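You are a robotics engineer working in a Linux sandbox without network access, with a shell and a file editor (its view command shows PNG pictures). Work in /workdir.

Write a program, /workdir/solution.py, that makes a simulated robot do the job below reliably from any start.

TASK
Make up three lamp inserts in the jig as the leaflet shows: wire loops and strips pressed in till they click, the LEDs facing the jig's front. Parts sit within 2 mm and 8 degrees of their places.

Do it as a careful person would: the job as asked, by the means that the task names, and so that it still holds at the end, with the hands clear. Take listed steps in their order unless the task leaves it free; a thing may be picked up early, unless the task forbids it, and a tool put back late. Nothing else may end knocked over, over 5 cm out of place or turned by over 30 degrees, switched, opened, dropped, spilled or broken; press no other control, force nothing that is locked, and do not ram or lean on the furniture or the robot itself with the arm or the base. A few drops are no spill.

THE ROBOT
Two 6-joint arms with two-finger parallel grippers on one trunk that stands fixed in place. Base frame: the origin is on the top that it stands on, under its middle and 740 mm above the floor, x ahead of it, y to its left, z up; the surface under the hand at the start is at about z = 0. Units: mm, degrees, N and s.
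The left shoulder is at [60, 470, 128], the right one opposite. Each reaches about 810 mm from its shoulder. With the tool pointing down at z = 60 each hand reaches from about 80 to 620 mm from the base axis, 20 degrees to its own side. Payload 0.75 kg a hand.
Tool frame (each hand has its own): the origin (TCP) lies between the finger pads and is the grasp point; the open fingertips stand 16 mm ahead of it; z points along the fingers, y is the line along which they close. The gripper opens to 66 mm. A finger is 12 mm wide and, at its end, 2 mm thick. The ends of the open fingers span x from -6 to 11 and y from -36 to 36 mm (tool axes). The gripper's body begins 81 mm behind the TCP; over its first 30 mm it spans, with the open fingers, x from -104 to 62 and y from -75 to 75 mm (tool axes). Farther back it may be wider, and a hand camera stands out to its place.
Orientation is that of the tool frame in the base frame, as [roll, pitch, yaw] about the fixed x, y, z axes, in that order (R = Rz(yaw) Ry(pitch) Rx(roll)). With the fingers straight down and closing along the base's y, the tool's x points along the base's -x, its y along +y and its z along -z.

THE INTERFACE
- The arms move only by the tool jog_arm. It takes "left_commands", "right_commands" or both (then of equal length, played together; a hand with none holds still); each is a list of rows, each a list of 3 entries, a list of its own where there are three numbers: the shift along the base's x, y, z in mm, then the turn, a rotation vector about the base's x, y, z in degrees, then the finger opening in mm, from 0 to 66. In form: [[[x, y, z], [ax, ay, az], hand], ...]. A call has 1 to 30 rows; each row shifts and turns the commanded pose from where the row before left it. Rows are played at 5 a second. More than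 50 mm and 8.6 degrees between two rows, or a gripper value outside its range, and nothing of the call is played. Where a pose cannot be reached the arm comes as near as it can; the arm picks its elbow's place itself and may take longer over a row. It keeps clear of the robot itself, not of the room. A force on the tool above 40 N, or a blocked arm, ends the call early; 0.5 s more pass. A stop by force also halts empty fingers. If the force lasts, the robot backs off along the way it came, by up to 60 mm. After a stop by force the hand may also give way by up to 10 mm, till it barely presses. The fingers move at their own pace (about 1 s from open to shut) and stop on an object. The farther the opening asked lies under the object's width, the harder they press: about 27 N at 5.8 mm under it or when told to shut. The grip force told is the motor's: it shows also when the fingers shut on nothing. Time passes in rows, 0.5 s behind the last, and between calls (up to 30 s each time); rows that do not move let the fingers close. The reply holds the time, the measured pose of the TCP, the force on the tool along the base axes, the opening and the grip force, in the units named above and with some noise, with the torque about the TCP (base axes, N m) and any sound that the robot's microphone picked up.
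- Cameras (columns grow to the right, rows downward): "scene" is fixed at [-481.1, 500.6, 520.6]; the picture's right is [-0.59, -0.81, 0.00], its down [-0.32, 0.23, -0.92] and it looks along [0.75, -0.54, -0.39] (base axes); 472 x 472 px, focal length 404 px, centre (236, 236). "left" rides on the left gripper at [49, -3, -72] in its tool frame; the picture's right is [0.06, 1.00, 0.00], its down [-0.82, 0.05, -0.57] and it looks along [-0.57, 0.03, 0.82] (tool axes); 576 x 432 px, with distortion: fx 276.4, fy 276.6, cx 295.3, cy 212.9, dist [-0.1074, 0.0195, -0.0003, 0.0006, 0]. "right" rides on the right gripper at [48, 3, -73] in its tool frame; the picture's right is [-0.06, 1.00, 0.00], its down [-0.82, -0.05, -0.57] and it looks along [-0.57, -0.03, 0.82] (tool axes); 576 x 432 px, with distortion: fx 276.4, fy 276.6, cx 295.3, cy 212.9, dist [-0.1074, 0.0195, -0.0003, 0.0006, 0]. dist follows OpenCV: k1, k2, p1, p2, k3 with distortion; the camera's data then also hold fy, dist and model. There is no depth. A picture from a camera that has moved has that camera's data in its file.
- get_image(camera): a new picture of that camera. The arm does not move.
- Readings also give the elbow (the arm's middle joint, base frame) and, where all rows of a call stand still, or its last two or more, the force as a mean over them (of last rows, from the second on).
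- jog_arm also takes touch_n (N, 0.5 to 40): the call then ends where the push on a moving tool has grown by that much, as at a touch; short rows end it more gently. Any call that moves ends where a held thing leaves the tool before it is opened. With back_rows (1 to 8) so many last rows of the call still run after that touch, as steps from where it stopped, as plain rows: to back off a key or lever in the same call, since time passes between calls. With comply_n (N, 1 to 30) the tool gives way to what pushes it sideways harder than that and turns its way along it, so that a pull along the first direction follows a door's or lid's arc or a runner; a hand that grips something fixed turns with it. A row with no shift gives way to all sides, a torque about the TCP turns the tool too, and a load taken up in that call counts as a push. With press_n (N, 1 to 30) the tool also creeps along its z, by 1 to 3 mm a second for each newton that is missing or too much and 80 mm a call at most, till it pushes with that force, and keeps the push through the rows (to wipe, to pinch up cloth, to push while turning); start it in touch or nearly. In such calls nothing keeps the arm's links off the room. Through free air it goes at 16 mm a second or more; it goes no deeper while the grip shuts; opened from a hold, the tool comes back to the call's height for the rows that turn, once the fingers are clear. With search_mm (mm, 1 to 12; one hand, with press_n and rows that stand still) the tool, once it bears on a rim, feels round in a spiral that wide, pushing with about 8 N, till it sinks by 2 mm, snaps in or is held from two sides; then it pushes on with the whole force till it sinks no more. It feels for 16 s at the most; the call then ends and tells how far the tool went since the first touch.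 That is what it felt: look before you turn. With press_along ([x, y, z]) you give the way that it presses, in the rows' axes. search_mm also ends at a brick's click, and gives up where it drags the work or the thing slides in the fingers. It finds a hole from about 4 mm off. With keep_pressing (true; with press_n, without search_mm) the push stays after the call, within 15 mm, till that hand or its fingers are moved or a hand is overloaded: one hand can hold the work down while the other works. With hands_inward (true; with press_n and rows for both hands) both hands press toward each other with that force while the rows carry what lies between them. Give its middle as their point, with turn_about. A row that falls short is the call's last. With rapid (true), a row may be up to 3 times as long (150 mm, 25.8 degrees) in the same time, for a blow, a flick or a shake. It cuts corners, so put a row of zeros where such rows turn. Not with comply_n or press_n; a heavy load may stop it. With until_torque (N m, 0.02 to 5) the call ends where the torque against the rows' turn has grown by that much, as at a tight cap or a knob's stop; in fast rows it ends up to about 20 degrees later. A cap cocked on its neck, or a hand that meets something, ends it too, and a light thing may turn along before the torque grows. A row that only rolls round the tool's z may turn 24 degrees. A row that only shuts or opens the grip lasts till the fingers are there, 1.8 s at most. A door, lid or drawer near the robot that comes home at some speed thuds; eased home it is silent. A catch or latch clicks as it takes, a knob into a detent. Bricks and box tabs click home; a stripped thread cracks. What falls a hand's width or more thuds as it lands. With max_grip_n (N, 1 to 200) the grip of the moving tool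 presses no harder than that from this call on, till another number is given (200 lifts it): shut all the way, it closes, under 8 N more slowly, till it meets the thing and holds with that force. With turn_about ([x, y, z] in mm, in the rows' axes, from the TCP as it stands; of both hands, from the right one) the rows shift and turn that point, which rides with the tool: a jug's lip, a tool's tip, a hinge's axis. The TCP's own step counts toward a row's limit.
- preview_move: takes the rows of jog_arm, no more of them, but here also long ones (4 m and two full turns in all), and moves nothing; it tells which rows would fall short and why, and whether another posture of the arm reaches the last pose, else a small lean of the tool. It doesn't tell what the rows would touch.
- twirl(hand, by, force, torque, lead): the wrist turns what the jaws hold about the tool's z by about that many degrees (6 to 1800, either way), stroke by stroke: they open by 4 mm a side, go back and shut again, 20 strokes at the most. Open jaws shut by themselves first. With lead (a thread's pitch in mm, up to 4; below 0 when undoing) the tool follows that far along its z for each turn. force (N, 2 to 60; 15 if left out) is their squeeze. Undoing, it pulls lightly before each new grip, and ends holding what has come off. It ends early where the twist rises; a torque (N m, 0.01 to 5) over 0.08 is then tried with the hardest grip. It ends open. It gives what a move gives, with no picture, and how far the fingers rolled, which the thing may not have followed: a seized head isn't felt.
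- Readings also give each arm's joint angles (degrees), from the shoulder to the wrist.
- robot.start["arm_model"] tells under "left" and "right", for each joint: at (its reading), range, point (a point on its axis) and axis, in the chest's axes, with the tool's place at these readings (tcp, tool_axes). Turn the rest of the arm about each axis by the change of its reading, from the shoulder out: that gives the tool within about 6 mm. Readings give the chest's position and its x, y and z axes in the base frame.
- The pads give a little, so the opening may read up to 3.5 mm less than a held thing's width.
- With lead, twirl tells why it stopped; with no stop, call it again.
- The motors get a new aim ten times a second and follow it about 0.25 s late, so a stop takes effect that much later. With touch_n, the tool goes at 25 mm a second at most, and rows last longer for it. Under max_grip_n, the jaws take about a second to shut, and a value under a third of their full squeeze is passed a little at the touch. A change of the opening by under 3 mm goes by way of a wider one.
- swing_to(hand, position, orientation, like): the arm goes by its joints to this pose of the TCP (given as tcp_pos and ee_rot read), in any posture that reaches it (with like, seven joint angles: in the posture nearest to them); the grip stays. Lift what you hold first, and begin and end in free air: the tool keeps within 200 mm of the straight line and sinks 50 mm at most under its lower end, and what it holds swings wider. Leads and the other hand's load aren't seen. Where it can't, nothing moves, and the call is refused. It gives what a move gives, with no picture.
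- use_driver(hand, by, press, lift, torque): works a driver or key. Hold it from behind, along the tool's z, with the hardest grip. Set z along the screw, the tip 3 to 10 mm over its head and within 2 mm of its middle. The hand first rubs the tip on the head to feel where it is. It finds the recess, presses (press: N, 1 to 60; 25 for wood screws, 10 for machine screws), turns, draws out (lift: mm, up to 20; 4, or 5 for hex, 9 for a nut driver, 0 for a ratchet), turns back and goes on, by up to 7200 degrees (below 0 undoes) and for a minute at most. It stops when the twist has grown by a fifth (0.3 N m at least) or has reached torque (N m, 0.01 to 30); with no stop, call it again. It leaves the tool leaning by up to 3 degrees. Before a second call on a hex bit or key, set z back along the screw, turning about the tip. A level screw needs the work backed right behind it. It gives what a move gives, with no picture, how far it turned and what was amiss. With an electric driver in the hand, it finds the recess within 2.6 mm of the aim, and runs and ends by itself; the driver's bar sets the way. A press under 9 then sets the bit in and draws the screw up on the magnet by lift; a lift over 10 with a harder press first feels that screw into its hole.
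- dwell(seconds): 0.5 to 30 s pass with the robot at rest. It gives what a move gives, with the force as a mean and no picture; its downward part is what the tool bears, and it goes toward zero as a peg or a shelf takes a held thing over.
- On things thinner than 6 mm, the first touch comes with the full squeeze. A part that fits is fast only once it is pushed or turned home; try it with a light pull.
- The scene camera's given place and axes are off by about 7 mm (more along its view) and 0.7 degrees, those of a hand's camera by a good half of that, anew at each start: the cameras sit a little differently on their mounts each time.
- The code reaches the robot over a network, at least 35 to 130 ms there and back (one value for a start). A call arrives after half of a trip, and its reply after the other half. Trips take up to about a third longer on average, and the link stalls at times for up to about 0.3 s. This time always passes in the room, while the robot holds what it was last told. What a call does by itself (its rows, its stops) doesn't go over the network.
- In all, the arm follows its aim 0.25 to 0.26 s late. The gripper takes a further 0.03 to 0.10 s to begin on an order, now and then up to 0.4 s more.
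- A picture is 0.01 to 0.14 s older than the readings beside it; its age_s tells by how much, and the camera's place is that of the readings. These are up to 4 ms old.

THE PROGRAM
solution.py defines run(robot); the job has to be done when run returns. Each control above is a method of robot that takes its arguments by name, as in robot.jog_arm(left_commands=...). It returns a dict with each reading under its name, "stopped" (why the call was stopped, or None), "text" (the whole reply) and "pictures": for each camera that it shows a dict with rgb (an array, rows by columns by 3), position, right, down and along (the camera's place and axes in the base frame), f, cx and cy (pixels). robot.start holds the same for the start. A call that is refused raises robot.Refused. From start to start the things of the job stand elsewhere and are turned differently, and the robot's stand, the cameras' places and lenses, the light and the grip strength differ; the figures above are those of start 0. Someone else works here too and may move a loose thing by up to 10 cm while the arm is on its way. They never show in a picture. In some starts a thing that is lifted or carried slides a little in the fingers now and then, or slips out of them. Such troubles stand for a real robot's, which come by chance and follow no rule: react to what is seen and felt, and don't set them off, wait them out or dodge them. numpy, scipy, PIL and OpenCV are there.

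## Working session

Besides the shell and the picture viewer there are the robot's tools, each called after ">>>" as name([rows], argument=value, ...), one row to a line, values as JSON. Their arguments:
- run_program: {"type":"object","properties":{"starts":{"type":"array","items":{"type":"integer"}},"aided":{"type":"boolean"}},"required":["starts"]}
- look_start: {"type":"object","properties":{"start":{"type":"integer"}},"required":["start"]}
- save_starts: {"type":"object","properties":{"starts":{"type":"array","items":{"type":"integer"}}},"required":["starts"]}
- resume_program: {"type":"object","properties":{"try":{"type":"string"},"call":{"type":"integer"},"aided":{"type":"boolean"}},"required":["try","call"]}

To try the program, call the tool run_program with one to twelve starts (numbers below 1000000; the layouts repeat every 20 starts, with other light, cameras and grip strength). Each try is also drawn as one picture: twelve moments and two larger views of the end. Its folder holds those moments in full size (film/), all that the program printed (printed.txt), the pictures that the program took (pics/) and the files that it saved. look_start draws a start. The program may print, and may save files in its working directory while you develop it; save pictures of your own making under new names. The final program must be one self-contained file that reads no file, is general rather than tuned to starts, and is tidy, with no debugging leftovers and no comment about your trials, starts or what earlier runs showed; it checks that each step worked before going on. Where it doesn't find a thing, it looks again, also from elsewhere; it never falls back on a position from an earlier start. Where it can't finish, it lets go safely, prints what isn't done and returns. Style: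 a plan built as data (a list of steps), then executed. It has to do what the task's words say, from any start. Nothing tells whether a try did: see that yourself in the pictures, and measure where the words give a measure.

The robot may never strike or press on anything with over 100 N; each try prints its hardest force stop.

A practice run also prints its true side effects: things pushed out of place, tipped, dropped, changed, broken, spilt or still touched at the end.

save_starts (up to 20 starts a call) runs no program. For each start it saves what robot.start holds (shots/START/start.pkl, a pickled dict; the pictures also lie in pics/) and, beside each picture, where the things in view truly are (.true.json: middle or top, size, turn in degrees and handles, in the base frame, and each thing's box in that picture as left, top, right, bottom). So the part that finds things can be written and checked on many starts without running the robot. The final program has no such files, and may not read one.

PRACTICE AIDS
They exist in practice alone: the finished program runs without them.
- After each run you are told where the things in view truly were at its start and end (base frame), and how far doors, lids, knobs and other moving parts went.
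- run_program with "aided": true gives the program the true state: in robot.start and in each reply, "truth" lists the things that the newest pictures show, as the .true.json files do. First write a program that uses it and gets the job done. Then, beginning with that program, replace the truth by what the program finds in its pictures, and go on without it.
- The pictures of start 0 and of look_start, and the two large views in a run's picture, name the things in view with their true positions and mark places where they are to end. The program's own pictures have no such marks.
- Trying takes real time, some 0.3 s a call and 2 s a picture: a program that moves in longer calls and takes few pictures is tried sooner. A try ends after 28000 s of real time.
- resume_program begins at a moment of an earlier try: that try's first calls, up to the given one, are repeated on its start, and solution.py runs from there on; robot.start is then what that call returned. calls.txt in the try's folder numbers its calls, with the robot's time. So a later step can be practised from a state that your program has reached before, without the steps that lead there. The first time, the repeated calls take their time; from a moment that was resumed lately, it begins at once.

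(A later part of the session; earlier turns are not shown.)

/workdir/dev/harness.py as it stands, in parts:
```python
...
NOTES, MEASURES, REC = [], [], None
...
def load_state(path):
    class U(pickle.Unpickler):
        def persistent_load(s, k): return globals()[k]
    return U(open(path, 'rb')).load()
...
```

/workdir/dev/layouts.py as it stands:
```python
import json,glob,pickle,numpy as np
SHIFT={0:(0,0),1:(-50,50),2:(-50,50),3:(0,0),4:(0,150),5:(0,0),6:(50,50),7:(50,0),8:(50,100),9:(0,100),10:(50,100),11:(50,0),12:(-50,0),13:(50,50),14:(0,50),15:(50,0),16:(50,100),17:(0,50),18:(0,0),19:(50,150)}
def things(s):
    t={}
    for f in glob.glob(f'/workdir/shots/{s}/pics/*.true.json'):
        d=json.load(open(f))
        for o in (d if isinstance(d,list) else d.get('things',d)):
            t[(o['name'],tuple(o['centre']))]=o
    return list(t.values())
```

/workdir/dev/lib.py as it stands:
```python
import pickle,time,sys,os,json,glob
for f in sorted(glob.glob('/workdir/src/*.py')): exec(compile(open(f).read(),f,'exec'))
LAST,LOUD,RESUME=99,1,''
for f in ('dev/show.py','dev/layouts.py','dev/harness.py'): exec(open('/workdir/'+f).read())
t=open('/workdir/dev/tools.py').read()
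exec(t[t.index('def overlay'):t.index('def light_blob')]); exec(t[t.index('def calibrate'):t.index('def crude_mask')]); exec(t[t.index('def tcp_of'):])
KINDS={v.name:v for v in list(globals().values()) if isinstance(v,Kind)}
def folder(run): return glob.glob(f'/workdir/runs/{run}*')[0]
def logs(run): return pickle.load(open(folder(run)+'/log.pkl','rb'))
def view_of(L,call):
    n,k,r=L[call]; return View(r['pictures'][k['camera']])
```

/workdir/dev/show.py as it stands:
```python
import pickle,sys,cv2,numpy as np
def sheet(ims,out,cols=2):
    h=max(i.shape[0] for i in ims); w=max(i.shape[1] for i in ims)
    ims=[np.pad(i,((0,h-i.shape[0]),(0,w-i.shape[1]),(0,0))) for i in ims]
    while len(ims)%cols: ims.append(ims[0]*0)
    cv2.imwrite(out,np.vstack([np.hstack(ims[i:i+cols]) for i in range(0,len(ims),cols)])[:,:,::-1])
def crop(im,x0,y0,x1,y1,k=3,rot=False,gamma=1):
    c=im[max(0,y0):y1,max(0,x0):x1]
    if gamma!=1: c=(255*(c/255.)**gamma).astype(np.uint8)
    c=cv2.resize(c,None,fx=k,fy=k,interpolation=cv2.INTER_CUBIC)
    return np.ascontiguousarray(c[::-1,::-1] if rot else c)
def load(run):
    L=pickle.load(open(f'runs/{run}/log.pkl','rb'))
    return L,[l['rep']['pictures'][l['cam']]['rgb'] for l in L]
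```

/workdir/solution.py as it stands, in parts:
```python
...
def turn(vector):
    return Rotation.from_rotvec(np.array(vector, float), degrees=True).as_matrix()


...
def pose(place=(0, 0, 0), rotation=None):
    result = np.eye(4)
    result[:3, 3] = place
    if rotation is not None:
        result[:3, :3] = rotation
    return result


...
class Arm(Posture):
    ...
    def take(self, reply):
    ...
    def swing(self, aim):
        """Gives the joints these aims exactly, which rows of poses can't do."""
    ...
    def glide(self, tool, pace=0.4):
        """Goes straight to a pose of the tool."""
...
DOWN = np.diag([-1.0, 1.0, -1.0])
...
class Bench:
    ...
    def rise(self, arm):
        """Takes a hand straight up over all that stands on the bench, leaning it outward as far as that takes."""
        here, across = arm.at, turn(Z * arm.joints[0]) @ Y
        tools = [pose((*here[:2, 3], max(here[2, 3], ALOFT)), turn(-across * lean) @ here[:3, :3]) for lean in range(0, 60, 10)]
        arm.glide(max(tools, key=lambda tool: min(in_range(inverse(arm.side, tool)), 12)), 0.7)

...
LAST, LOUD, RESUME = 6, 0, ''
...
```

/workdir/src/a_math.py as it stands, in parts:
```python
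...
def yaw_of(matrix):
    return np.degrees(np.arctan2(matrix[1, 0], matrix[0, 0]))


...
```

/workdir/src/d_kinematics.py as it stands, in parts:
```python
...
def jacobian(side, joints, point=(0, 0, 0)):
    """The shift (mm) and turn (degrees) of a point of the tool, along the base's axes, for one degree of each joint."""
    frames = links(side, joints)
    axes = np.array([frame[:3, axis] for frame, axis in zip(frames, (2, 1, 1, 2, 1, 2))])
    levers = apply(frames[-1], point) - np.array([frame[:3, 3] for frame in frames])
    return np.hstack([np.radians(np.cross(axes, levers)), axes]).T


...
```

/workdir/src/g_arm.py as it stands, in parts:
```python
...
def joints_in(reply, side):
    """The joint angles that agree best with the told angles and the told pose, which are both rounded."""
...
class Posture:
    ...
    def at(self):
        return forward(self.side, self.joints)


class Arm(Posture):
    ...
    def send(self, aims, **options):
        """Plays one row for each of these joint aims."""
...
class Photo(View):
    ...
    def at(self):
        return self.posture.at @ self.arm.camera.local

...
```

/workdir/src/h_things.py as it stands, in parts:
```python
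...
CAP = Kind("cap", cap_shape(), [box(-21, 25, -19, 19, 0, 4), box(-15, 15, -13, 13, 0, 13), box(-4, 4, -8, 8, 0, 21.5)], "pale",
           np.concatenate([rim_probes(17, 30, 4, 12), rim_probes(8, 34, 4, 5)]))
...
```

```bash
cd /workdir && cat > dev/e7.py <<'E'

def experiment(bench):
    arms=list(bench.arms.values()); l,rt=arms
    for a in arms: a.swing(a.read)
    for a in arms: bench.rise(a)
    bench.unknown=[]
    T=pose((269,-90,130),turn(Z*-70)@turn(Y*-10)@DOWN)
    l.glide(T,.5)
    out=[]; E=np.eye(6)
    def note(tag): out.append((tag,l.aim,l.read,l.reply['left_ft_force'],l.reply['left_moment'],l.reply['time_s']))
    def sw(tag,d): l.swing(l.aim+d); note(tag)
    note('start')
    for i in range(3): sw('same',0*E[0])
    for i in range(2): l.take(REC.dwell(seconds=3)); note('dwell')
    for s in (-1,1):
        for i in range(12): sw('q3',.2*s*E[2])
    for i in range(6): sw('q3 alt',1.3*E[2]*(-1)**(i+1))
    for i in range(6): sw('q2 alt',1.3*E[1]*(-1)**(i+1))
    for s in (-1,1):
        for i in range(8): sw('q5',.15*s*E[4])
    for i in range(6): sw('q5 alt',.6*E[4]*(-1)**(i+1))
    pickle.dump(out,open('out.pkl','wb'))
PLAN=[(experiment,)]
E
cat > dev/exp.sh <<'E'
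#!/bin/bash
cd /workdir; { cat src/*.py; echo; echo "LAST, LOUD, RESUME = 99, ${2:-0}, '${3}'"; cat dev/harness.py dev/$1; } > solution.py; python3 -m py_compile solution.py
E
chmod +x dev/exp.sh; dev/exp.sh e7.py
```

```text
(no output)
```

>>> run_program(starts=[0])

```text
start 0: the program ran to its end; ended at 71 s after 68 calls; force stops 0; side effects: none; picture: runs/013_start0/film.png
truly, at the start (base frame, mm): switch cap middle [193.0, 202.0, 11.0], turned -19.0 degrees; switch cap middle [97.0, 8.0, 11.0], turned 22.0 degrees; switch cap middle [232.0, 391.0, 11.0], turned -173.0 degrees; wire loop middle [239.0, -229.0, 24.0], turned -90.0 degrees; light strip middle [367.0, 348.0, 156.0], turned 180.0 degrees; wire loop middle [291.0, -229.0, 24.0], turned -90.0 degrees; light strip middle [367.0, 290.0, 156.0], turned 180.0 degrees; wire loop middle [291.0, -274.0, 24.0], turned -90.0 degrees; wire loop middle [291.0, -321.0, 24.0], turned -90.0 degrees; light strip middle [367.0, 232.0, 156.0], turned 180.0 degrees; led stick middle [357.0, -532.0, 44.0], turned -90.0 degrees; insert leaflet middle [498.0, -73.0, 133.0], turned -74.0 degrees; battery middle [313.0, -532.0, 35.0], turned -90.0 degrees; led stick middle [357.0, -580.0, 44.0], turned -90.0 degrees; battery middle [313.0, -580.0, 35.0], turned -90.0 degrees; white knob middle [220.0, -510.0, 8.0], turned -90.0 degrees
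truly, at the end (base frame, mm): switch cap middle [193.0, 202.0, 11.0], turned -19.0 degrees; switch cap middle [97.0, 8.0, 11.0], turned 22.0 degrees; switch cap middle [232.0, 391.0, 11.0], turned -173.0 degrees; wire loop middle [239.0, -229.0, 24.0], turned -90.0 degrees; light strip middle [367.0, 348.0, 156.0], turned 180.0 degrees; wire loop middle [291.0, -229.0, 24.0], turned -90.0 degrees; light strip middle [367.0, 290.0, 156.0], turned 180.0 degrees; wire loop middle [291.0, -274.0, 24.0], turned -90.0 degrees; light strip middle [367.0, 232.0, 156.0], turned 180.0 degrees; insert leaflet middle [498.0, -73.0, 133.0], turned -74.0 degrees; led stick middle [357.0, -532.0, 44.0], turned -90.0 degrees; battery middle [313.0, -532.0, 35.0], turned -90.0 degrees; led stick middle [357.0, -580.0, 44.0], turned -90.0 degrees; battery middle [313.0, -580.0, 35.0], turned -90.0 degrees; led stick middle [357.0, -628.0, 44.0], turned -90.0 degrees; white knob middle [220.0, -510.0, 8.0], turned -90.0 degrees
[0] == 0 experiment () wall 0
calls 68 pics 0 wall 81 cpu 1
```

```bash
cd /workdir && cat > /tmp/t.py <<'E'
exec(open('dev/lib.py').read())
O=pickle.load(open(folder(sys.argv[1])+'/out.pkl','rb'))
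a0,r0=O[0][1],O[0][2]; print(a0,a0-r0)
for tag,a,r,F,M,t in O:
    J=jacobian('left',r); tau=-np.degrees(np.array(F)@J[:3,:3])/1000
    print(f'{tag:7s}',(a-a0)[[1,2,4]],'read',r-r0,'tau',tau,t)
E
python3 /tmp/t.py 013
```

```text
[-69.68  49.96  28.6    0.39  89.99   0.67] [-0.4  -0.4  -1.28  0.09 -0.11  0.27]
start   [0. 0. 0.] read [0. 0. 0. 0. 0. 0.] tau [-0.1  -2.22 -3.71] 10.7
same    [0. 0. 0.] read [-0.15  0.64 -1.13  0.01  0.54 -0.01] tau [-0.61 -2.59 -4.  ] 11.6
same    [0. 0. 0.] read [-0.16  0.67 -1.19 -0.    0.57  0.07] tau [ 0.1  -2.35 -3.7 ] 12.4
same    [0. 0. 0.] read [-0.16  0.66 -1.19 -0.    0.57  0.09] tau [-0.41 -1.99 -3.38] 13.2
dwell   [0. 0. 0.] read [-0.2   0.72 -1.31  0.01  0.57  0.08] tau [-0.29 -1.75 -2.88] 16.9
dwell   [0. 0. 0.] read [-0.22  0.74 -1.38  0.01  0.6   0.08] tau [-0.05 -0.24 -1.18] 20.5
q3      [ 0.  -0.2  0. ] read [-0.22  0.78 -1.39  0.01  0.37  0.1 ] tau [ 0.11 -1.45 -2.71] 21.4
q3      [ 0.  -0.4  0. ] read [-0.21  1.2  -2.68  0.01  1.26  0.18] tau [-0.07 -2.49 -3.78] 22.2
q3      [ 0.  -0.6  0. ] read [-0.22  1.19 -2.16  0.    0.49  0.3 ] tau [0.04 1.03 1.26] 23.1
q3      [ 0.  -0.8  0. ] read [-0.22  1.22 -3.19  0.    1.31  0.3 ] tau [-0.65 -2.63 -3.88] 23.9
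q3      [ 0. -1.  0.] read [-0.22  1.2  -1.99  0.    0.11  0.3 ] tau [-0.23  1.77  2.95] 24.8
q3      [ 0.  -1.2  0. ] read [-0.24  1.25 -2.5  -0.    0.67  0.29] tau [-0.37 -3.01 -3.34] 25.6
q3      [ 0.  -1.4  0. ] read [-0.23  1.22 -2.81 -0.    0.38  0.29] tau [-0.34  1.42  2.19] 26.4
q3      [ 0.  -1.6  0. ] read [-0.24  1.21 -3.19  0.1   0.61  0.29] tau [-0.49  1.72  1.78] 27.3
q3      [ 0.  -1.8  0. ] read [-0.27  1.22 -3.49  0.29  0.9   0.29] tau [-0.61 -2.33 -3.16] 28.1
q3      [ 0. -2.  0.] read [-0.26  1.2  -2.53  0.21 -0.33  0.29] tau [0.01 0.23 1.36] 28.9
q3      [ 0.  -2.2  0. ] read [-0.25  1.24 -2.72  0.21  0.04  0.29] tau [-0.15 -2.4  -2.55] 29.8
q3      [ 0.  -2.4  0. ] read [-0.27  1.2  -3.13  0.2  -0.03  0.29] tau [0.21 1.15 2.25] 30.7
q3      [ 0.  -2.2  0. ] read [-0.27  1.2  -3.18  0.19 -0.07  0.29] tau [-0.45  1.38  2.68] 31.5
q3      [ 0. -2.  0.] read [-0.27  1.18 -2.07  0.21 -0.32  0.29] tau [-1.11 -1.88 -1.72] 32.3
q3      [ 0.  -1.8  0. ] read [-0.28  1.15 -2.48  0.21 -0.2   0.28] tau [-0.43  0.65  1.6 ] 33.2
q3      [ 0.  -1.6  0. ] read [-0.28  1.19 -2.07  0.21 -0.23  0.28] tau [-0.09 -0.54 -0.16] 34.0
q3      [ 0.  -1.4  0. ] read [-0.3   1.12 -1.32  0.21 -0.63  0.28] tau [0.02 1.64 3.42] 34.9
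q3      [ 0.  -1.2  0. ] read [-0.27  1.03 -0.59  0.21 -1.09  0.28] tau [-0.44  1.48  3.93] 35.9
q3      [ 0. -1.  0.] read [-0.28  0.94 -0.07  0.21 -1.38  0.28] tau [-0.09  1.46  3.88] 36.7
q3      [ 0.  -0.8  0. ] read [-0.3   0.9  -0.61  0.21 -0.41  0.28] tau [ 0.33 -2.64 -2.63] 37.5
q3      [ 0.  -0.6  0. ] read [-0.28  0.9  -0.6   0.13 -0.76  0.28] tau [-0.1   1.72  3.09] 38.4
q3      [ 0.  -0.4  0. ] read [-0.3   0.9  -1.22  0.13  0.07  0.28] tau [0.   0.42 0.35] 39.2
q3      [ 0.  -0.2  0. ] read [-0.31  0.89 -0.76  0.2  -0.5   0.28] tau [0.16 1.33 2.63] 40.0
q3      [0. 0. 0.] read [-0.32  0.88 -0.87  0.    0.19  0.28] tau [-0.25 -0.31 -0.45] 40.9
q3 alt  [ 0.  -1.3  0. ] read [-0.31  0.9  -2.36  0.1   0.56  0.28] tau [-0.13 -2.66 -3.5 ] 41.7
q3 alt  [0. 0. 0.] read [-0.32  0.87 -0.23  0.1  -0.59  0.27] tau [-0.17  1.49  2.86] 42.6
q3 alt  [ 0.  -1.3  0. ] read [-0.32  0.91 -2.38  0.1   0.25  0.28] tau [-0.55  1.66  2.01] 43.5
q3 alt  [0. 0. 0.] read [-0.31  0.86 -1.11  0.1  -0.26  0.28] tau [-0.24  1.83  2.28] 44.4
q3 alt  [ 0.  -1.3  0. ] read [-0.31  0.9  -2.38  0.2   0.36  0.28] tau [-0.24 -1.94 -3.12] 45.2
q3 alt  [0. 0. 0.] read [-0.32  0.87 -0.75  0.11 -0.19  0.2 ] tau [0.11 1.32 2.44] 46.1
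q2 alt  [-1.3  0.   0. ] read [-0.33  0.84 -0.84  0.2   0.15  0.19] tau [-0.11 -1.1   0.51] 47.0
q2 alt  [0. 0. 0.] read [-0.33  0.67 -0.38  0.2  -0.01  0.19] tau [-0.01 -2.53 -3.29] 47.8
q2 alt  [-1.3  0.   0. ] read [-0.34  0.63 -1.6   0.1   0.37  0.19] tau [-0.    1.23  3.14] 48.7
q2 alt  [0. 0. 0.] read [-0.33  0.82 -1.54  0.1   0.73  0.19] tau [ 0.19 -2.11 -3.51] 49.6
q2 alt  [-1.3  0.   0. ] read [-0.34  0.87 -1.69  0.2   0.87  0.19] tau [ 0.22 -1.98 -1.59] 50.5
q2 alt  [0. 0. 0.] read [-0.32  0.84 -1.08  0.21 -0.    0.2 ] tau [-0.06  1.53  2.14] 51.3
q5      [ 0.    0.   -0.15] read [-0.34  0.84 -0.81  0.2   0.07  0.19] tau [-0.13 -2.16 -2.9 ] 52.4
q5      [ 0.   0.  -0.3] read [-0.35  0.84 -1.48  0.2   0.51  0.19] tau [ 0.36 -2.48 -3.85] 53.3
q5      [ 0.    0.   -0.45] read [-0.34  1.02 -1.91  0.2   0.68  0.19] tau [-0.18 -0.43 -1.39] 54.1
q5      [ 0.   0.  -0.6] read [-0.34  1.02 -1.92  0.2   0.66  0.19] tau [ 0.23 -2.23 -3.49] 55.0
q5      [ 0.    0.   -0.75] read [-0.33  1.06 -1.69 -0.1  -0.33  0.19] tau [-0.21  1.88  2.28] 55.8
q5      [ 0.   0.  -0.9] read [-0.32  1.02 -1.6  -0.1  -0.41  0.19] tau [0.18 0.24 0.33] 56.7
q5      [ 0.    0.   -1.05] read [-0.34  1.05 -1.63 -0.08 -0.68  0.19] tau [-0.18  2.37  2.53] 57.5
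q5      [ 0.   0.  -1.2] read [-0.33  1.04 -1.58 -0.08 -0.7   0.19] tau [0.01 1.71 2.12] 58.4
q5      [ 0.    0.   -1.05] read [-0.33  1.05 -1.58 -0.08 -0.7   0.19] tau [0.35 1.52 1.79] 59.3
q5      [ 0.   0.  -0.9] read [-0.34  1.06 -1.57 -0.08 -0.7   0.19] tau [-0.25  1.46  1.46] 60.1
q5      [ 0.    0.   -0.75] read [-0.31  1.    0.09 -0.09 -1.51  0.2 ] tau [0.28 2.17 3.7 ] 60.9
q5      [ 0.   0.  -0.6] read [-0.34  1.02  0.09  0.2  -1.52  0.19] tau [0.22 0.44 2.04] 61.8
q5      [ 0.    0.   -0.45] read [-0.37  1.    0.01  0.19 -0.68  0.19] tau [ 0.04 -2.13 -2.43] 62.6
q5      [ 0.   0.  -0.3] read [-0.37  0.98  0.01  0.19 -0.68  0.19] tau [-0.16 -2.36 -2.35] 63.4
q5      [ 0.    0.   -0.15] read [-0.37  0.96  0.02  0.19 -0.71  0.18] tau [ 0.22 -0.56  0.3 ] 64.3
q5      [0. 0. 0.] read [-0.35  0.99 -1.38  0.2   0.57  0.19] tau [-0.39 -2.03 -3.39] 65.2
q5 alt  [ 0.   0.  -0.6] read [-0.34  0.99 -0.8   0.1  -0.36  0.19] tau [-0.42 -2.24 -2.97] 66.1
q5 alt  [0. 0. 0.] read [-0.35  0.97 -0.17  0.1  -0.61  0.19] tau [-0.    2.2   3.61] 67.0
q5 alt  [ 0.   0.  -0.6] read [-0.35  1.   -1.    0.1  -0.17  0.19] tau [ 0.01 -1.93 -3.02] 67.8
q5 alt  [0. 0. 0.] read [-0.36  0.97 -0.39  0.1  -0.63  0.19] tau [-0.42  1.86  3.06] 68.8
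q5 alt  [ 0.   0.  -0.6] read [-0.36  0.97 -0.26  0.09 -1.    0.19] tau [0.13 1.09 2.75] 69.6
q5 alt  [0. 0. 0.] read [-0.34  0.94 -0.01  0.1  -0.93  0.19] tau [-0.11  1.41  2.99] 70.5
```

```bash
cd /workdir && cat > dev/e8.py <<'E'

def experiment(bench):
    arms=list(bench.arms.values()); l,rt=arms
    for a in arms: a.swing(a.read)
    for a in arms: bench.rise(a)
    bench.unknown=[]
    T=pose((269,-90,130),turn(Z*-70)@turn(Y*-10)@DOWN)
    l.glide(T,.5)
    out=[]; E=np.eye(6)
    def note(tag): out.append((tag,l.aim,l.read,l.reply['left_ft_force'],l.reply['left_moment'],l.reply['time_s']))
    def sw(tag,d,w=.7): l.send([l.aim+d+w*E[5],l.aim+d]); note(tag)
    note('start')
    for i in range(4): sw('same',0*E[0],1.3)
    for s in (-1,1):
        for i in range(12): sw('q3',.2*s*E[2])
    for i in range(4): sw('q3 alt',1.3*E[2]*(-1)**(i+1))
    for i in range(4): sw('q2 alt',1.6*E[1]*(-1)**(i+1))
    for s in (-1,1):
        for i in range(8): sw('q5',.15*s*E[4])
    pickle.dump(out,open('out.pkl','wb'))
PLAN=[(experiment,)]
E
dev/exp.sh e8.py
```

```text
(no output)
```

>>> run_program(starts=[0])

```text
start 0: the program ran to its end; ended at 66 s after 57 calls; force stops 0; side effects: none; picture: runs/014_start0/film.png
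truly, at the start (base frame, mm): switch cap middle [193.0, 202.0, 11.0], turned -19.0 degrees; switch cap middle [97.0, 8.0, 11.0], turned 22.0 degrees; switch cap middle [232.0, 391.0, 11.0], turned -173.0 degrees; wire loop middle [239.0, -229.0, 24.0], turned -90.0 degrees; light strip middle [367.0, 348.0, 156.0], turned 180.0 degrees; wire loop middle [291.0, -229.0, 24.0], turned -90.0 degrees; light strip middle [367.0, 290.0, 156.0], turned 180.0 degrees; wire loop middle [291.0, -274.0, 24.0], turned -90.0 degrees; wire loop middle [291.0, -321.0, 24.0], turned -90.0 degrees; light strip middle [367.0, 232.0, 156.0], turned 180.0 degrees; led stick middle [357.0, -532.0, 44.0], turned -90.0 degrees; insert leaflet middle [498.0, -73.0, 133.0], turned -74.0 degrees; battery middle [313.0, -532.0, 35.0], turned -90.0 degrees; led stick middle [357.0, -580.0, 44.0], turned -90.0 degrees; battery middle [313.0, -580.0, 35.0], turned -90.0 degrees; white knob middle [220.0, -510.0, 8.0], turned -90.0 degrees
truly, at the end (base frame, mm): switch cap middle [193.0, 202.0, 11.0], turned -19.0 degrees; switch cap middle [97.0, 8.0, 11.0], turned 22.0 degrees; switch cap middle [232.0, 391.0, 11.0], turned -173.0 degrees; wire loop middle [239.0, -229.0, 24.0], turned -90.0 degrees; light strip middle [367.0, 348.0, 156.0], turned 180.0 degrees; wire loop middle [291.0, -229.0, 24.0], turned -90.0 degrees; light strip middle [367.0, 290.0, 156.0], turned 180.0 degrees; wire loop middle [291.0, -274.0, 24.0], turned -90.0 degrees; light strip middle [367.0, 232.0, 156.0], turned 180.0 degrees; insert leaflet middle [498.0, -73.0, 133.0], turned -74.0 degrees; led stick middle [357.0, -532.0, 44.0], turned -90.0 degrees; battery middle [313.0, -532.0, 35.0], turned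 -90.0 degrees; led stick middle [357.0, -580.0, 44.0], turned -90.0 degrees; battery middle [313.0, -580.0, 35.0], turned -90.0 degrees; led stick middle [357.0, -628.0, 44.0], turned -90.0 degrees; white knob middle [220.0, -510.0, 8.0], turned -90.0 degrees
[0] == 0 experiment () wall 0
calls 57 pics 0 wall 82 cpu 1
```

```bash
cd /workdir && python3 /tmp/t.py 014
```

```text
[-69.65  49.78  28.79   0.31  89.97   0.68] [-0.34 -0.48 -0.98  0.02 -0.32  0.28]
start   [0. 0. 0.] read [0. 0. 0. 0. 0. 0.] tau [ 0.39 -2.19 -3.95] 10.6
same    [0. 0. 0.] read [ 0.    0.13 -0.15 -0.09 -0.36  0.9 ] tau [-0.22  1.2   1.05] 11.7
same    [0. 0. 0.] read [ 0.02  0.73 -0.9  -0.07 -0.11  0.9 ] tau [0.41 1.88 2.42] 12.7
same    [0. 0. 0.] read [-0.14  0.81 -1.32  0.03  0.37  0.59] tau [0.25 0.9  0.61] 14.0
same    [0. 0. 0.] read [-0.18  0.82 -1.07 -0.09  0.21  0.88] tau [ 0.3  -1.33 -1.96] 15.0
q3      [ 0.  -0.2  0. ] read [-0.16  0.85 -1.57 -0.07  0.21  0.59] tau [0.16 1.8  1.73] 16.0
q3      [ 0.  -0.4  0. ] read [-0.18  0.84 -0.26  0.12 -0.78  0.6 ] tau [0.35 2.01 3.3 ] 17.1
q3      [ 0.  -0.6  0. ] read [-0.18  0.87 -1.38  0.12  0.08  0.6 ] tau [-0.41 -2.95 -3.65] 18.1
q3      [ 0.  -0.8  0. ] read [-0.17  1.16 -2.88  0.13  0.98  0.61] tau [-0.43 -0.28 -0.88] 19.1
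q3      [ 0. -1.  0.] read [-0.18  1.13 -2.18  0.11  0.    0.68] tau [0.03 1.85 2.7 ] 20.2
q3      [ 0.  -1.2  0. ] read [-0.19  1.12 -2.16  0.11  0.15  0.68] tau [-0.09 -1.02 -0.85] 21.3
q3      [ 0.  -1.4  0. ] read [-0.18  1.18 -3.25  0.12  1.    0.68] tau [-0.28 -2.06 -3.37] 22.3
q3      [ 0.  -1.6  0. ] read [-0.21  1.17 -1.48  0.11 -0.83  0.59] tau [0.01 1.55 3.59] 23.3
q3      [ 0.  -1.8  0. ] read [-0.2   1.14 -2.17  0.01  0.12  0.7 ] tau [ 0.82 -2.1  -2.32] 24.4
q3      [ 0. -2.  0.] read [-0.21  1.1  -1.37  0.09 -0.67  0.6 ] tau [ 0.05 -1.08 -0.4 ] 25.4
q3      [ 0.  -2.2  0. ] read [-0.18  1.09 -1.72  0.12 -0.43  0.6 ] tau [ 0.27 -1.69 -1.04] 26.5
q3      [ 0.  -2.4  0. ] read [-0.2   1.05 -1.74  0.01 -0.85  0.68] tau [0.2  0.54 2.34] 27.5
q3      [ 0.  -2.2  0. ] read [-0.19  1.05 -1.75 -0.07 -0.77  0.68] tau [-0.07  0.36  1.8 ] 28.6
q3      [ 0. -2.  0.] read [-0.21  0.95 -1.55  0.11 -0.47  0.67] tau [ 0.32 -2.71 -2.34] 29.6
q3      [ 0.  -1.8  0. ] read [-0.22  0.93 -0.89  0.01 -1.12  0.69] tau [-0.4   1.69  3.73] 30.8
q3      [ 0.  -1.6  0. ] read [-0.19  0.9  -2.08  0.21  0.02  0.7 ] tau [-0.32 -2.73 -3.21] 31.9
q3      [ 0.  -1.4  0. ] read [-0.22  0.9  -2.87  0.21  0.35  0.69] tau [-0.23  2.    1.98] 32.9
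q3      [ 0.  -1.2  0. ] read [-0.23  0.89 -2.16  0.1  -0.03  0.69] tau [-0.31 -0.11 -0.33] 33.9
q3      [ 0. -1.  0.] read [-0.2   0.89 -0.9   0.01 -0.76  0.7 ] tau [0.08 1.49 2.98] 35.0
q3      [ 0.  -0.8  0. ] read [-0.2   0.87 -1.    0.01 -0.15  0.7 ] tau [-0.16 -2.01 -2.71] 36.0
q3      [ 0.  -0.6  0. ] read [-0.2   0.86 -0.37  0.01 -0.79  0.7 ] tau [-0.25  1.59  3.18] 37.1
q3      [ 0.  -0.4  0. ] read [-0.2   0.85 -0.19  0.02 -0.42  0.62] tau [-0.26 -2.03 -2.27] 38.1
q3      [ 0.  -0.2  0. ] read [-0.22  0.82 -0.2   0.01 -0.72  0.61] tau [0.08 0.76 1.29] 39.2
q3      [0. 0. 0.] read [-0.23  0.84 -0.28  0.01 -0.6   0.61] tau [0.24 1.34 2.66] 40.3
q3 alt  [ 0.  -1.3  0. ] read [-0.24  0.83 -1.25 -0.09 -0.06  0.61] tau [-0.3  -0.72 -0.46] 41.4
q3 alt  [0. 0. 0.] read [-0.24  0.8  -0.99  0.09  0.31  0.61] tau [-0.2  -1.88 -2.66] 42.4
q3 alt  [ 0.  -1.3  0. ] read [-0.26  0.82 -1.22  0.23 -0.64  0.61] tau [-0.26  1.51  2.77] 43.4
q3 alt  [0. 0. 0.] read [-0.28  0.83 -1.08  0.11  0.01  0.6 ] tau [-0.51  1.69  1.58] 44.5
q2 alt  [-1.6  0.   0. ] read [-0.27  0.79 -1.13  0.21  0.38  0.61] tau [-0.43 -1.31  0.02] 45.5
q2 alt  [0. 0. 0.] read [-0.25  0.22  0.79  0.13 -1.23  0.61] tau [-0.24  1.92  2.83] 46.6
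q2 alt  [-1.6  0.   0. ] read [-0.28  0.26 -0.89  0.02  0.17  0.6 ] tau [-0.64 -2.62 -2.14] 47.6
q2 alt  [0. 0. 0.] read [-0.28  0.52 -0.86  0.12  0.14  0.6 ] tau [0.46 0.6  0.5 ] 48.7
q5      [ 0.    0.   -0.15] read [-0.27  0.53  0.02  0.12 -0.69  0.29] tau [0.1  2.08 2.66] 49.7
q5      [ 0.   0.  -0.3] read [-0.27  0.74 -1.38  0.14  0.4   0.3 ] tau [-0.45 -1.96 -3.59] 50.7
q5      [ 0.    0.   -0.45] read [-0.28  0.78 -1.46  0.13  0.09  0.38] tau [-0.08 -0.41 -1.13] 51.8
q5      [ 0.   0.  -0.6] read [-0.27  0.76 -0.17  0.13 -0.9   0.48] tau [-0.69 -1.23 -1.45] 52.8
q5      [ 0.    0.   -0.75] read [-0.28  0.82 -1.29 -0.1  -0.4   0.58] tau [-0.15  1.08  0.38] 53.9
q5      [ 0.   0.  -0.9] read [-0.3   0.79 -0.61 -0.1  -1.01  0.58] tau [-0.03 -1.59 -1.71] 54.9
q5      [ 0.    0.   -1.05] read [-0.29  0.81 -1.01 -0.1  -0.72  0.58] tau [ 0.45 -2.55 -3.73] 55.9
q5      [ 0.   0.  -1.2] read [-0.29  1.47 -2.65 -0.1  -0.17  0.4 ] tau [-0.53  1.45  1.11] 57.1
q5      [ 0.    0.   -1.05] read [-0.3   1.49 -1.47 -0.08 -0.92  0.38] tau [-0.01  1.83  2.98] 58.1
q5      [ 0.   0.  -0.9] read [-0.3   1.45 -0.85  0.12 -1.07  0.5 ] tau [-0.04  0.08  1.36] 59.1
q5      [ 0.    0.   -0.75] read [-0.28  1.43 -1.15  0.13 -0.46  0.5 ] tau [0.2  1.1  2.15] 60.4
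q5      [ 0.   0.  -0.6] read [-0.3   1.44 -0.19  0.12 -1.12  0.5 ] tau [-0.15 -0.84  0.31] 61.4
q5      [ 0.    0.   -0.45] read [-0.31  1.43 -0.36  0.02 -0.58  0.58] tau [-0.3  -2.95 -2.47] 62.5
q5      [ 0.   0.  -0.3] read [-0.29  1.43 -0.84  0.   -0.27  0.58] tau [ 0.18 -1.55 -1.55] 63.5
q5      [ 0.    0.   -0.15] read [-0.3   1.37 -0.27 -0.   -0.81  0.58] tau [-0.56  1.36  3.48] 64.6
q5      [0. 0. 0.] read [-0.3   1.32  0.03  0.22 -0.77  0.58] tau [-0.2   1.07  3.23] 65.6
```

```bash
cd /workdir && cat > /tmp/t2.py <<'E'
exec(open('dev/lib.py').read())
O=pickle.load(open(folder('011')+'/out.pkl','rb'))
for side,rng in (('right',range(0,44)),('left',range(22,92))):
    a0=O[rng[0]][1][side][0]; print(side,a0)
    T0=O[rng[0]][1][side][2]
    for i in rng:
        tag,d,t=O[i]; a,q,T,F,M=d[side]
        if i%1==0 and (i==rng[0] or np.abs(q-O[i-1][1][side][1]).max()>0.11): print(i,tag,'aim',a-a0,'read-aim',q-a)
E
python3 /tmp/t2.py
```

```text
right [ 55.29 -12.48 121.68   0.23  55.45  -0.37]
0 q6|z aim [0. 0. 0. 0. 0. 0.] read-aim [ 0.01  0.48  0.02 -0.13  0.15  0.27]
1 q6|z aim [-0.    0.03  0.06  0.   -0.08 -0.  ] read-aim [ 0.01  0.45  0.07 -0.13  0.03  0.27]
3 q6|z aim [ 0.    0.08  0.17  0.   -0.24 -0.  ] read-aim [ 0.01  0.4   0.06 -0.13 -0.    0.27]
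6 q6|z aim [ 0.    0.16  0.33  0.   -0.49 -0.  ] read-aim [ 0.01  0.32  0.19 -0.14 -0.06  0.27]
13 q6|z aim [ 0.    0.35  0.71  0.   -1.06 -0.01] read-aim [ 0.01  0.33  0.01 -0.14  0.11  0.28]
14 q6|z aim [ 0.    0.38  0.76  0.   -1.14 -0.01] read-aim [ 0.01  0.3   0.16 -0.14  0.19  0.28]
18 q6|z aim [ 0.    0.49  0.98  0.   -1.47 -0.01] read-aim [ 0.01  0.19  0.04 -0.14  0.22  0.28]
21 q6|z aim [ 0.    0.58  1.14  0.01 -1.72 -0.01] read-aim [ 0.01  0.1   0.08 -0.14  0.27  0.28]
25 q5|rot aim [ 0.    0.81  0.84  0.   -1.25 -0.01] read-aim [ 0.01  0.17  0.48 -0.14  0.2   0.28]
30 q5|rot aim [ 0.    1.09  0.47 -0.   -0.66 -0.  ] read-aim [ 0.01  0.19  0.75 -0.13  0.11  0.27]
35 q5|rot aim [ 0.    1.38  0.09 -0.01 -0.07  0.  ] read-aim [ 0.    0.5   0.83 -0.03  0.02  0.27]
41 q5|rot aim [ 0.01  1.72 -0.35 -0.01  0.63  0.01] read-aim [ 0.    0.16  1.08 -0.02 -0.28  0.16]
42 q5|rot aim [ 0.01  1.78 -0.43 -0.01  0.75  0.01] read-aim [ 0.    0.1   1.15 -0.02 -0.1   0.16]
left [-72.4    8.82  95.97  -0.18  59.23   2.45]
22 q5|rot aim [0. 0. 0. 0. 0. 0.] read-aim [ 0.1   0.68  0.53  0.18 -0.13 -0.55]
23 q5|rot aim [0.  0.  0.  0.  0.1 0. ] read-aim [ 0.1   0.68  0.53  0.08  0.17 -0.35]
28 q5|rot aim [0.  0.  0.  0.  0.6 0. ] read-aim [ 0.    0.68  0.43  0.08  0.37 -0.05]
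34 q5|rot aim [0.  0.  0.  0.  1.2 0. ] read-aim [ 0.    0.68  0.43  0.08  0.37 -0.05]
38 q5|rot aim [0.  0.  0.  0.  1.6 0. ] read-aim [ 0.    0.68  0.43  0.28 -0.03 -0.05]
39 q5|rot aim [0.  0.  0.  0.  1.7 0. ] read-aim [ 0.    0.68  0.43  0.28  0.37 -0.05]
47 swing aim [ 0.4  0.4 -0.4  0.4  2.5  0.4] read-aim [-0.1   0.38  0.83 -0.22 -0.03 -0.15]
48 swing aim [ 0.5  0.5 -0.5  0.5  2.6  0.5] read-aim [-0.2   0.38  0.93 -0.12 -0.13 -0.25]
49 swing aim [ 0.6  0.6 -0.6  0.6  2.7  0.6] read-aim [-0.2   0.38  1.03 -0.12  0.07 -0.25]
51 swing aim [ 0.8  0.8 -0.8  0.8  2.9  0.8] read-aim [ 0.    0.28  1.13 -0.32 -0.03 -0.05]
52 swing aim [ 0.9  0.9 -0.9  0.9  3.   0.9] read-aim [-0.1   0.38  1.03 -0.32  0.07 -0.15]
53 swing aim [ 1.   1.  -1.   1.   3.1  1. ] read-aim [-0.2   0.28  1.13 -0.12 -0.03 -0.25]
54 swing aim [ 1.1  1.1 -1.1  1.1  3.2  1.1] read-aim [-0.3   0.38  1.03 -0.22  0.07 -0.35]
55 swing aim [ 1.2  1.2 -1.2  1.2  3.3  1.2] read-aim [-0.2   0.28  1.03 -0.32  0.07 -0.25]
56 swing aim [ 1.3  1.3 -1.3  1.3  3.4  1.3] read-aim [-0.1   0.28  1.13 -0.42 -0.03 -0.15]
57 swing aim [ 1.4  1.4 -1.4  1.4  3.5  1.4] read-aim [-0.2   0.28  1.03 -0.12 -0.03 -0.25]
59 swing aim [ 1.6  1.6 -1.6  1.6  3.7  1.6] read-aim [-0.2   0.38  1.03 -0.32  0.07 -0.25]
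60 swing aim [ 1.7  1.7 -1.7  1.7  3.8  1.7] read-aim [-0.2   0.28  1.03 -0.22 -0.03 -0.25]
61 swing aim [ 1.8  1.8 -1.8  1.8  3.9  1.8] read-aim [-0.3   0.48  0.93 -0.12  0.17 -0.35]
62 swing aim [ 1.9  1.9 -1.9  1.9  4.   1.9] read-aim [-0.2   0.38  0.93 -0.22  0.07 -0.25]
67 swing aim [ 1.6  1.6 -1.6  1.6  3.7  1.6] read-aim [0.2  0.78 0.53 0.08 0.07 0.15]
69 swing aim [ 1.4  1.4 -1.4  1.4  3.5  1.4] read-aim [0.2  0.98 0.33 0.18 0.27 0.25]
71 swing aim [ 1.2  1.2 -1.2  1.2  3.3  1.2] read-aim [ 0.2   1.18  0.13 -0.12  0.17  0.25]
74 swing aim [ 0.9  0.9 -0.9  0.9  3.   0.9] read-aim [ 0.2   1.38 -0.07  0.08  0.47  0.35]
75 swing aim [ 0.8  0.8 -0.8  0.8  2.9  0.8] read-aim [ 0.3   1.48  0.23 -0.02 -0.03  0.45]
77 swing aim [ 0.6  0.6 -0.6  0.6  2.7  0.6] read-aim [0.2  1.68 0.13 0.18 0.17 0.45]
78 swing aim [ 0.5  0.5 -0.5  0.5  2.6  0.5] read-aim [0.2  1.68 0.13 0.18 0.17 0.15]
80 swing aim [ 0.3  0.3 -0.3  0.3  2.4  0.3] read-aim [0.2  1.58 0.03 0.18 0.27 0.05]
82 swing aim [ 0.1  0.1 -0.1  0.1  2.2  0.1] read-aim [0.2  1.58 0.03 0.28 0.27 0.15]
83 swing aim [ 0.   0.   0.   0.   2.1 -0. ] read-aim [0.2  1.68 0.13 0.38 0.27 0.15]
84 swing2 aim [ 2.   2.  -2.   2.   4.1  2. ] read-aim [-0.1   0.18  1.33 -0.32 -0.23 -0.15]
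85 swing2 aim [ 0.   0.   0.   0.   2.1 -0. ] read-aim [0.1  1.68 0.03 0.28 0.37 0.05]
86 swing2 aim [ 2.   2.  -2.   2.   4.1  2. ] read-aim [ 0.    0.38  1.03 -0.42 -0.03 -0.05]
87 swing2 aim [ 0.   0.   0.   0.   2.1 -0. ] read-aim [0.2  1.68 0.03 0.18 0.37 0.15]
88 swing2 aim [ 2.   2.  -2.   2.   4.1  2. ] read-aim [-0.1   0.38  0.93 -0.22  0.07 -0.05]
89 swing2 aim [ 0.   0.   0.   0.   2.1 -0. ] read-aim [ 0.1   1.78 -0.17  0.28  0.57  0.25]
90 swing2 aim [ 2.   2.  -2.   2.   4.1  2. ] read-aim [ 0.    0.38  1.03 -0.22  0.17 -0.05]
91 swing2 aim [ 0.   0.   0.   0.   2.1 -0. ] read-aim [ 0.1   1.78 -0.07  0.28  0.47  0.15]
```

```bash
cd /workdir && cat > dev/e9.py <<'E'

def experiment(bench):
    arms=list(bench.arms.values()); l,rt=arms
    for a in arms: a.swing(a.read)
    for a in arms: bench.rise(a)
    bench.unknown=[]
    l.glide(pose((269,-90,130),turn(Z*-70)@turn(Y*-10)@DOWN),.5)
    rt.glide(pose((150,-280,350),turn(Z*60)@DOWN),.5)
    out=[]; E=np.eye(6)
    def note(tag,r): out.append((tag,joints_in(r,'left'),r['left_ft_force'],r['time_s']))
    def go(tag,rows,**k): note(tag,REC.jog_arm(left_commands=[[list(map(float,p)),list(map(float,w)),66.] for p,w in rows],**k))
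    O=np.zeros(3)
    def suite():
        z=l.at[:3,2]
        for i in range(16): go('wiggle',[(O,z*.8),(O,-z*.8)])
        for i in range(3): go('zero',[(O,O)]*2)
        for i in range(5): go('wiggle6',[(O,z*1.3),(O,-z*1.3)]*4)
        for i in range(10): go('updown',[(Z*6,O),(-Z*6,O)])
        for i in range(6): go('updown40',[(Z*20,O),(-Z*20,O)])
    suite()
    l.take(REC.dwell(seconds=.5)); l.glide(pose((269,-90,130),turn(Z*-70)@turn(Y*-28)@DOWN),.5)
    suite()
    pickle.dump(out,open('out.pkl','wb'))
PLAN=[(experiment,)]
E
dev/exp.sh e9.py
cat > /tmp/t.py <<'E'
exec(open('dev/lib.py').read())
O=pickle.load(open(folder(sys.argv[1])+'/out.pkl','rb'))
import itertools as I
for tag,g in I.groupby(O,key=lambda o:o[0]):
    q=np.array([o[1] for o in g]); print(tag,q.mean(0),'sd',q.std(0))
    for j in (2,4): print('   q%d'%(j+1),(q[:,j]-q[:,j].mean()))
E
```

```text
(no output)
```

>>> run_program(starts=[0])

```text
start 0: the program ran to its end; ended at 115 s after 88 calls; force stops 0; side effects: none; picture: runs/015_start0/film.png
truly, at the start (base frame, mm): switch cap middle [193.0, 202.0, 11.0], turned -19.0 degrees; switch cap middle [97.0, 8.0, 11.0], turned 22.0 degrees; switch cap middle [232.0, 391.0, 11.0], turned -173.0 degrees; wire loop middle [239.0, -229.0, 24.0], turned -90.0 degrees; light strip middle [367.0, 348.0, 156.0], turned 180.0 degrees; wire loop middle [291.0, -229.0, 24.0], turned -90.0 degrees; light strip middle [367.0, 290.0, 156.0], turned 180.0 degrees; wire loop middle [291.0, -274.0, 24.0], turned -90.0 degrees; wire loop middle [291.0, -321.0, 24.0], turned -90.0 degrees; light strip middle [367.0, 232.0, 156.0], turned 180.0 degrees; led stick middle [357.0, -532.0, 44.0], turned -90.0 degrees; insert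 leaflet middle [498.0, -73.0, 133.0], turned -74.0 degrees; battery middle [313.0, -532.0, 35.0], turned -90.0 degrees; led stick middle [357.0, -580.0, 44.0], turned -90.0 degrees; battery middle [313.0, -580.0, 35.0], turned -90.0 degrees; white knob middle [220.0, -510.0, 8.0], turned -90.0 degrees
truly, at the end (base frame, mm): switch cap middle [193.0, 202.0, 11.0], turned -19.0 degrees; switch cap middle [97.0, 8.0, 11.0], turned 22.0 degrees; switch cap middle [232.0, 391.0, 11.0], turned -173.0 degrees; wire loop middle [239.0, -229.0, 24.0], turned -90.0 degrees; light strip middle [367.0, 348.0, 156.0], turned 180.0 degrees; wire loop middle [291.0, -229.0, 24.0], turned -90.0 degrees; light strip middle [367.0, 290.0, 156.0], turned 180.0 degrees; wire loop middle [291.0, -274.0, 24.0], turned -90.0 degrees; light strip middle [367.0, 232.0, 156.0], turned 180.0 degrees; insert leaflet middle [498.0, -73.0, 133.0], turned -74.0 degrees; white knob middle [220.0, -510.0, 8.0], turned -90.0 degrees; battery middle [313.0, -532.0, 35.0], turned -90.0 degrees; led stick middle [357.0, -532.0, 44.0], turned -90.0 degrees; black knob middle [220.0, -570.0, 8.0], turned -90.0 degrees
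[0] == 0 experiment () wall 0
calls 88 pics 0 wall 118 cpu 1
```

```bash
cd /workdir && python3 /tmp/t.py 015
```

```text
wiggle [-69.46  51.32  29.15   0.32  90.23   1.  ] sd [0.07 0.31 0.58 0.1  0.38 0.1 ]
   q3 [ 0.21  0.09 -0.74 -1.05 -0.16 -0.23 -0.16 -0.25 -0.24 -0.28 -0.25 -0.25  0.42  1.43  0.74  0.73]
   q5 [ 0.1  -0.09  0.28  0.77  0.05  0.2  -0.06  0.13  0.19  0.24  0.09  0.09 -0.33 -1.03 -0.16 -0.46]
zero [-69.53  51.08  30.05   0.2   89.49   0.89] sd [0.   0.02 0.03 0.   0.01 0.  ]
   q3 [-0.05  0.02  0.02]
   q5 [ 0.01 -0.   -0.  ]
wiggle6 [-69.56  51.11  28.68   0.39  90.54   0.93] sd [0.02 0.05 0.35 0.02 0.31 0.05]
   q3 [-0.09  0.5   0.28 -0.19 -0.5 ]
   q5 [ 0.05 -0.55 -0.1   0.36  0.23]
updown [-69.59  51.45  29.06   0.43  90.13   0.76] sd [0.02 0.09 0.76 0.03 0.42 0.04]
   q3 [-1.27 -1.15 -0.23 -0.19 -0.29  0.52  0.12  1.25  0.81  0.42]
   q5 [ 0.54  0.66  0.09  0.31  0.12 -0.35  0.05 -0.67 -0.48 -0.26]
updown40 [-69.64  52.19  28.9    0.49  90.25   0.69] sd [0.01 0.25 0.6  0.   0.38 0.  ]
   q3 [ 0.37  0.57 -1.12 -0.4   0.48  0.1 ]
   q5 [-0.17 -0.28  0.68  0.32 -0.4  -0.15]
wiggle [-69.14  29.5   68.01  -0.98  53.47   0.9 ] sd [0.03 0.11 0.1  0.07 0.03 0.01]
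   q3 [-0.2  -0.16 -0.15 -0.13 -0.11  0.08  0.07  0.05  0.05  0.05  0.07  0.07  0.08  0.08  0.07  0.1 ]
   q5 [ 0.04 -0.    0.01 -0.01  0.01 -0.1  -0.01 -0.    0.01  0.    0.   -0.    0.01  0.01  0.02  0.01]
zero [-69.09  29.3   68.14  -1.01  53.48   0.92] sd [0.   0.02 0.02 0.01 0.01 0.04]
   q3 [-0.03  0.01  0.02]
   q5 [ 0.02 -0.02 -0.  ]
wiggle6 [-69.08  29.18  68.39  -0.86  53.14   1.13] sd [0.01 0.05 0.01 0.14 0.14 0.14]
   q3 [ 0.    0.    0.    0.01 -0.02]
   q5 [-0.17 -0.07  0.25  0.05 -0.07]
updown [-69.07  29.01  68.48  -0.58  53.09   0.79] sd [0.01 0.05 0.1  0.04 0.13 0.06]
   q3 [-0.01  0.02  0.04  0.02 -0.26 -0.1   0.05  0.05  0.1   0.09]
   q5 [-0.11  0.2   0.01  0.21  0.11 -0.01 -0.18 -0.06 -0.13 -0.05]
updown40 [-69.1   28.89  67.99  -0.55  53.29   0.64] sd [0.01 0.03 0.3  0.08 0.16 0.04]
   q3 [-0.17  0.32  0.22  0.12  0.07 -0.57]
   q5 [ 0.1  -0.19  0.01  0.03 -0.21  0.26]
```

```bash
cd /workdir && ls /tmp/s_*.pkl; cat > /tmp/t.py <<'E'
exec(open('dev/lib.py').read())
for f in sorted(glob.glob('/tmp/s_008*.pkl')):
    b=load_state(f); s=int(f.split('start')[1][:-4]); d=np.array(SHIFT[s])
    print(s,d,[(t.kind.name,(t.at[:2,3]-d).round(),round(yaw_of(t.at),1)) for t in b.things if t.parent is None and t.kind is not CAP],[ (w[:2,3]-w[3,:2]-d) for w in b.walls])
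for s in range(20):
    d=np.array(SHIFT[s]); T=things(s)
    print(s,d,[(o['centre'][:2],o.get('turn_deg',o.get('turn'))) for o in T if o['name']=='switch cap'])
print(things(0)[0])
E
python3 /tmp/t.py
```

```text
/tmp/s_008_start0.pkl
/tmp/s_008_start19.pklTraceback (most recent call last):
  File "/tmp/t.py", line 3, in <module>
    b=load_state(f); s=int(f.split('start')[1][:-4]); d=np.array(SHIFT[s])
  File "<string>", line 39, in load_state
  File "<string>", line 38, in persistent_load
KeyError: 'Fake'
```

```bash
cd /workdir && cat > /tmp/t.py <<'E'
exec(open('dev/lib.py').read())
Fake=None
for f in sorted(glob.glob('/tmp/s_008*.pkl')):
    b=load_state(f); s=int(f.split('start')[1][:-4]); d=np.array(SHIFT[s])
    print(s,d,[(t.kind.name,(t.at[:2,3]-d).round(),round(yaw_of(t.at),1)) for t in b.things if t.parent is None and t.kind is not CAP],[ (w[:2,3]-w[3,:2]-d) for w in b.walls])
print(things(0)[0])
for s in range(20):
    d=np.array(SHIFT[s]); T=things(s)
    print(s,d,[(o['centre'][:2],[v for k,v in o.items() if 'turn' in k or 'yaw' in k]) for o in T if o['name']=='switch cap'],[(np.array(o['centre'][:2])-d,[v for k,v in o.items() if 'turn' in k or 'yaw' in k]) for o in T if o['name'] in('insert leaflet',)])
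E
python3 /tmp/t.py
```

```text
Traceback (most recent call last):
  File "/tmp/t.py", line 4, in <module>
    b=load_state(f); s=int(f.split('start')[1][:-4]); d=np.array(SHIFT[s])
  File "<string>", line 39, in load_state
TypeError: object.__new__(X): X is not a type object (NoneType)
```

```bash
cd /workdir && sed -i 's/^Fake=None/class Fake: pass/' /tmp/t.py && python3 /tmp/t.py
```

```text
0 [0 0] [('jig', array([265.,  -2.]), np.float64(-0.5)), ('loop rack', array([ 258., -277.]), np.float64(-0.6)), ('strip rack', array([363., 287.]), np.float64(-0.6)), ('leaflet', array([ 400., -100.]), np.float64(14.0))] [array([-900.,  616.]), array([  696., -1200.])]
19 [ 50 150] [('jig', array([269.,   2.]), np.float64(0.1)), ('loop rack', array([ 266., -274.]), np.float64(0.1)), ('strip rack', array([364., 291.]), np.float64(0.1)), ('leaflet', array([402., -50.]), np.float64(-10.0))] [array([-950.,  618.]), array([  690., -1350.])]
{'name': 'switch cap', 'centre': [193.0, 202.0, 11.0], 'size': [46.0, 42.0, 21.0], 'yaw': -19.0, 'tilt': 0, 'foot_top_z': [0.0, 21.0], 'box': [489, -20, 541, 21]}
0 [0 0] [([193.0, 202.0], [-19.0]), ([97.0, 8.0], [22.0]), ([232.0, 391.0], [-173.0])] [(array([498., -73.]), [-74.0])]
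1 [-50  50] [([329.0, 74.0], [-2.0]), ([93.0, -14.0], [83.0]), ([230.0, 325.0], [64.0])] []
2 [-50  50] [([397.0, 291.0], [128.0]), ([99.0, 306.0], [-38.0]), ([92.0, 127.0], [89.0])] [(array([ 516., -152.]), [-81.0])]
3 [0 0] [([165.0, 75.0], [-120.0]), ([156.0, 170.0], [171.0]), ([182.0, 258.0], [-70.0])] [(array([ 462., -135.]), [-82.0])]
4 [  0 150] [([346.0, 219.0], [146.0]), ([241.0, 549.0], [97.0]), ([140.0, 122.0], [-55.0])] [(array([ 518., -145.]), [-98.0])]
5 [0 0] [([309.0, 425.0], [-142.0]), ([122.0, 2.0], [-25.0]), ([116.0, 224.0], [-156.0])] [(array([519., -23.]), [-105.0])]
6 [50 50] [([216.0, 164.0], [-124.0]), ([337.0, 358.0], [-159.0]), ([279.0, 454.0], [-11.0])] [(array([503., -27.]), [-79.0])]
7 [50  0] [([338.0, 368.0], [-137.0]), ([107.0, 269.0], [-2.0]), ([190.0, 153.0], [-69.0])] [(array([497., -47.]), [-89.0])]
8 [ 50 100] [([179.0, 67.0], [-101.0]), ([553.0, 399.0], [-70.0]), ([169.0, 142.0], [-160.0])] [(array([512., -28.]), [-92.0])]
9 [  0 100] [([468.0, 431.0], [-90.0]), ([190.0, 415.0], [179.0])] [(array([546.,  38.]), [-90.0])]
10 [ 50 100] [([419.0, 145.0], [151.0]), ([332.0, 291.0], [103.0]), ([439.0, 229.0], [-80.0])] []
11 [50  0] [([564.0, 252.0], [65.0]), ([415.0, 70.0], [17.0]), ([183.0, -50.0], [122.0])] []
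12 [-50   0] [([232.0, 406.0], [-134.0]), ([427.0, 254.0], [134.0]), ([-15.0, 329.0], [-173.0])] [(array([ 533., -133.]), [-82.0])]
13 [50 50] [([428.0, 71.0], [-106.0]), ([215.0, 253.0], [112.0]), ([144.0, 76.0], [18.0])] [(array([550.,  -3.]), [-93.0])]
14 [ 0 50] [([99.0, 11.0], [110.0])] [(array([498., -77.]), [-92.0])]
15 [50  0] [([260.0, 236.0], [89.0]), ([87.0, 107.0], [49.0]), ([217.0, 384.0], [96.0])] [(array([ 527., -131.]), [-78.0])]
16 [ 50 100] [([410.0, 210.0], [-161.0]), ([211.0, 245.0], [-94.0]), ([328.0, 519.0], [56.0])] [(array([ 446., -160.]), [-94.0])]
17 [ 0 50] [([195.0, 293.0], [-56.0]), ([130.0, 75.0], [155.0]), ([96.0, 341.0], [-10.0])] [(array([467., -33.]), [-95.0])]
18 [0 0] [([375.0, 24.0], [-68.0]), ([128.0, 201.0], [-79.0]), ([69.0, 108.0], [10.0])] []
19 [ 50 150] [([180.0, 257.0], [104.0]), ([296.0, 370.0], [-103.0]), ([213.0, 420.0], [-174.0])] [(array([494., -69.]), [-100.0])]
```

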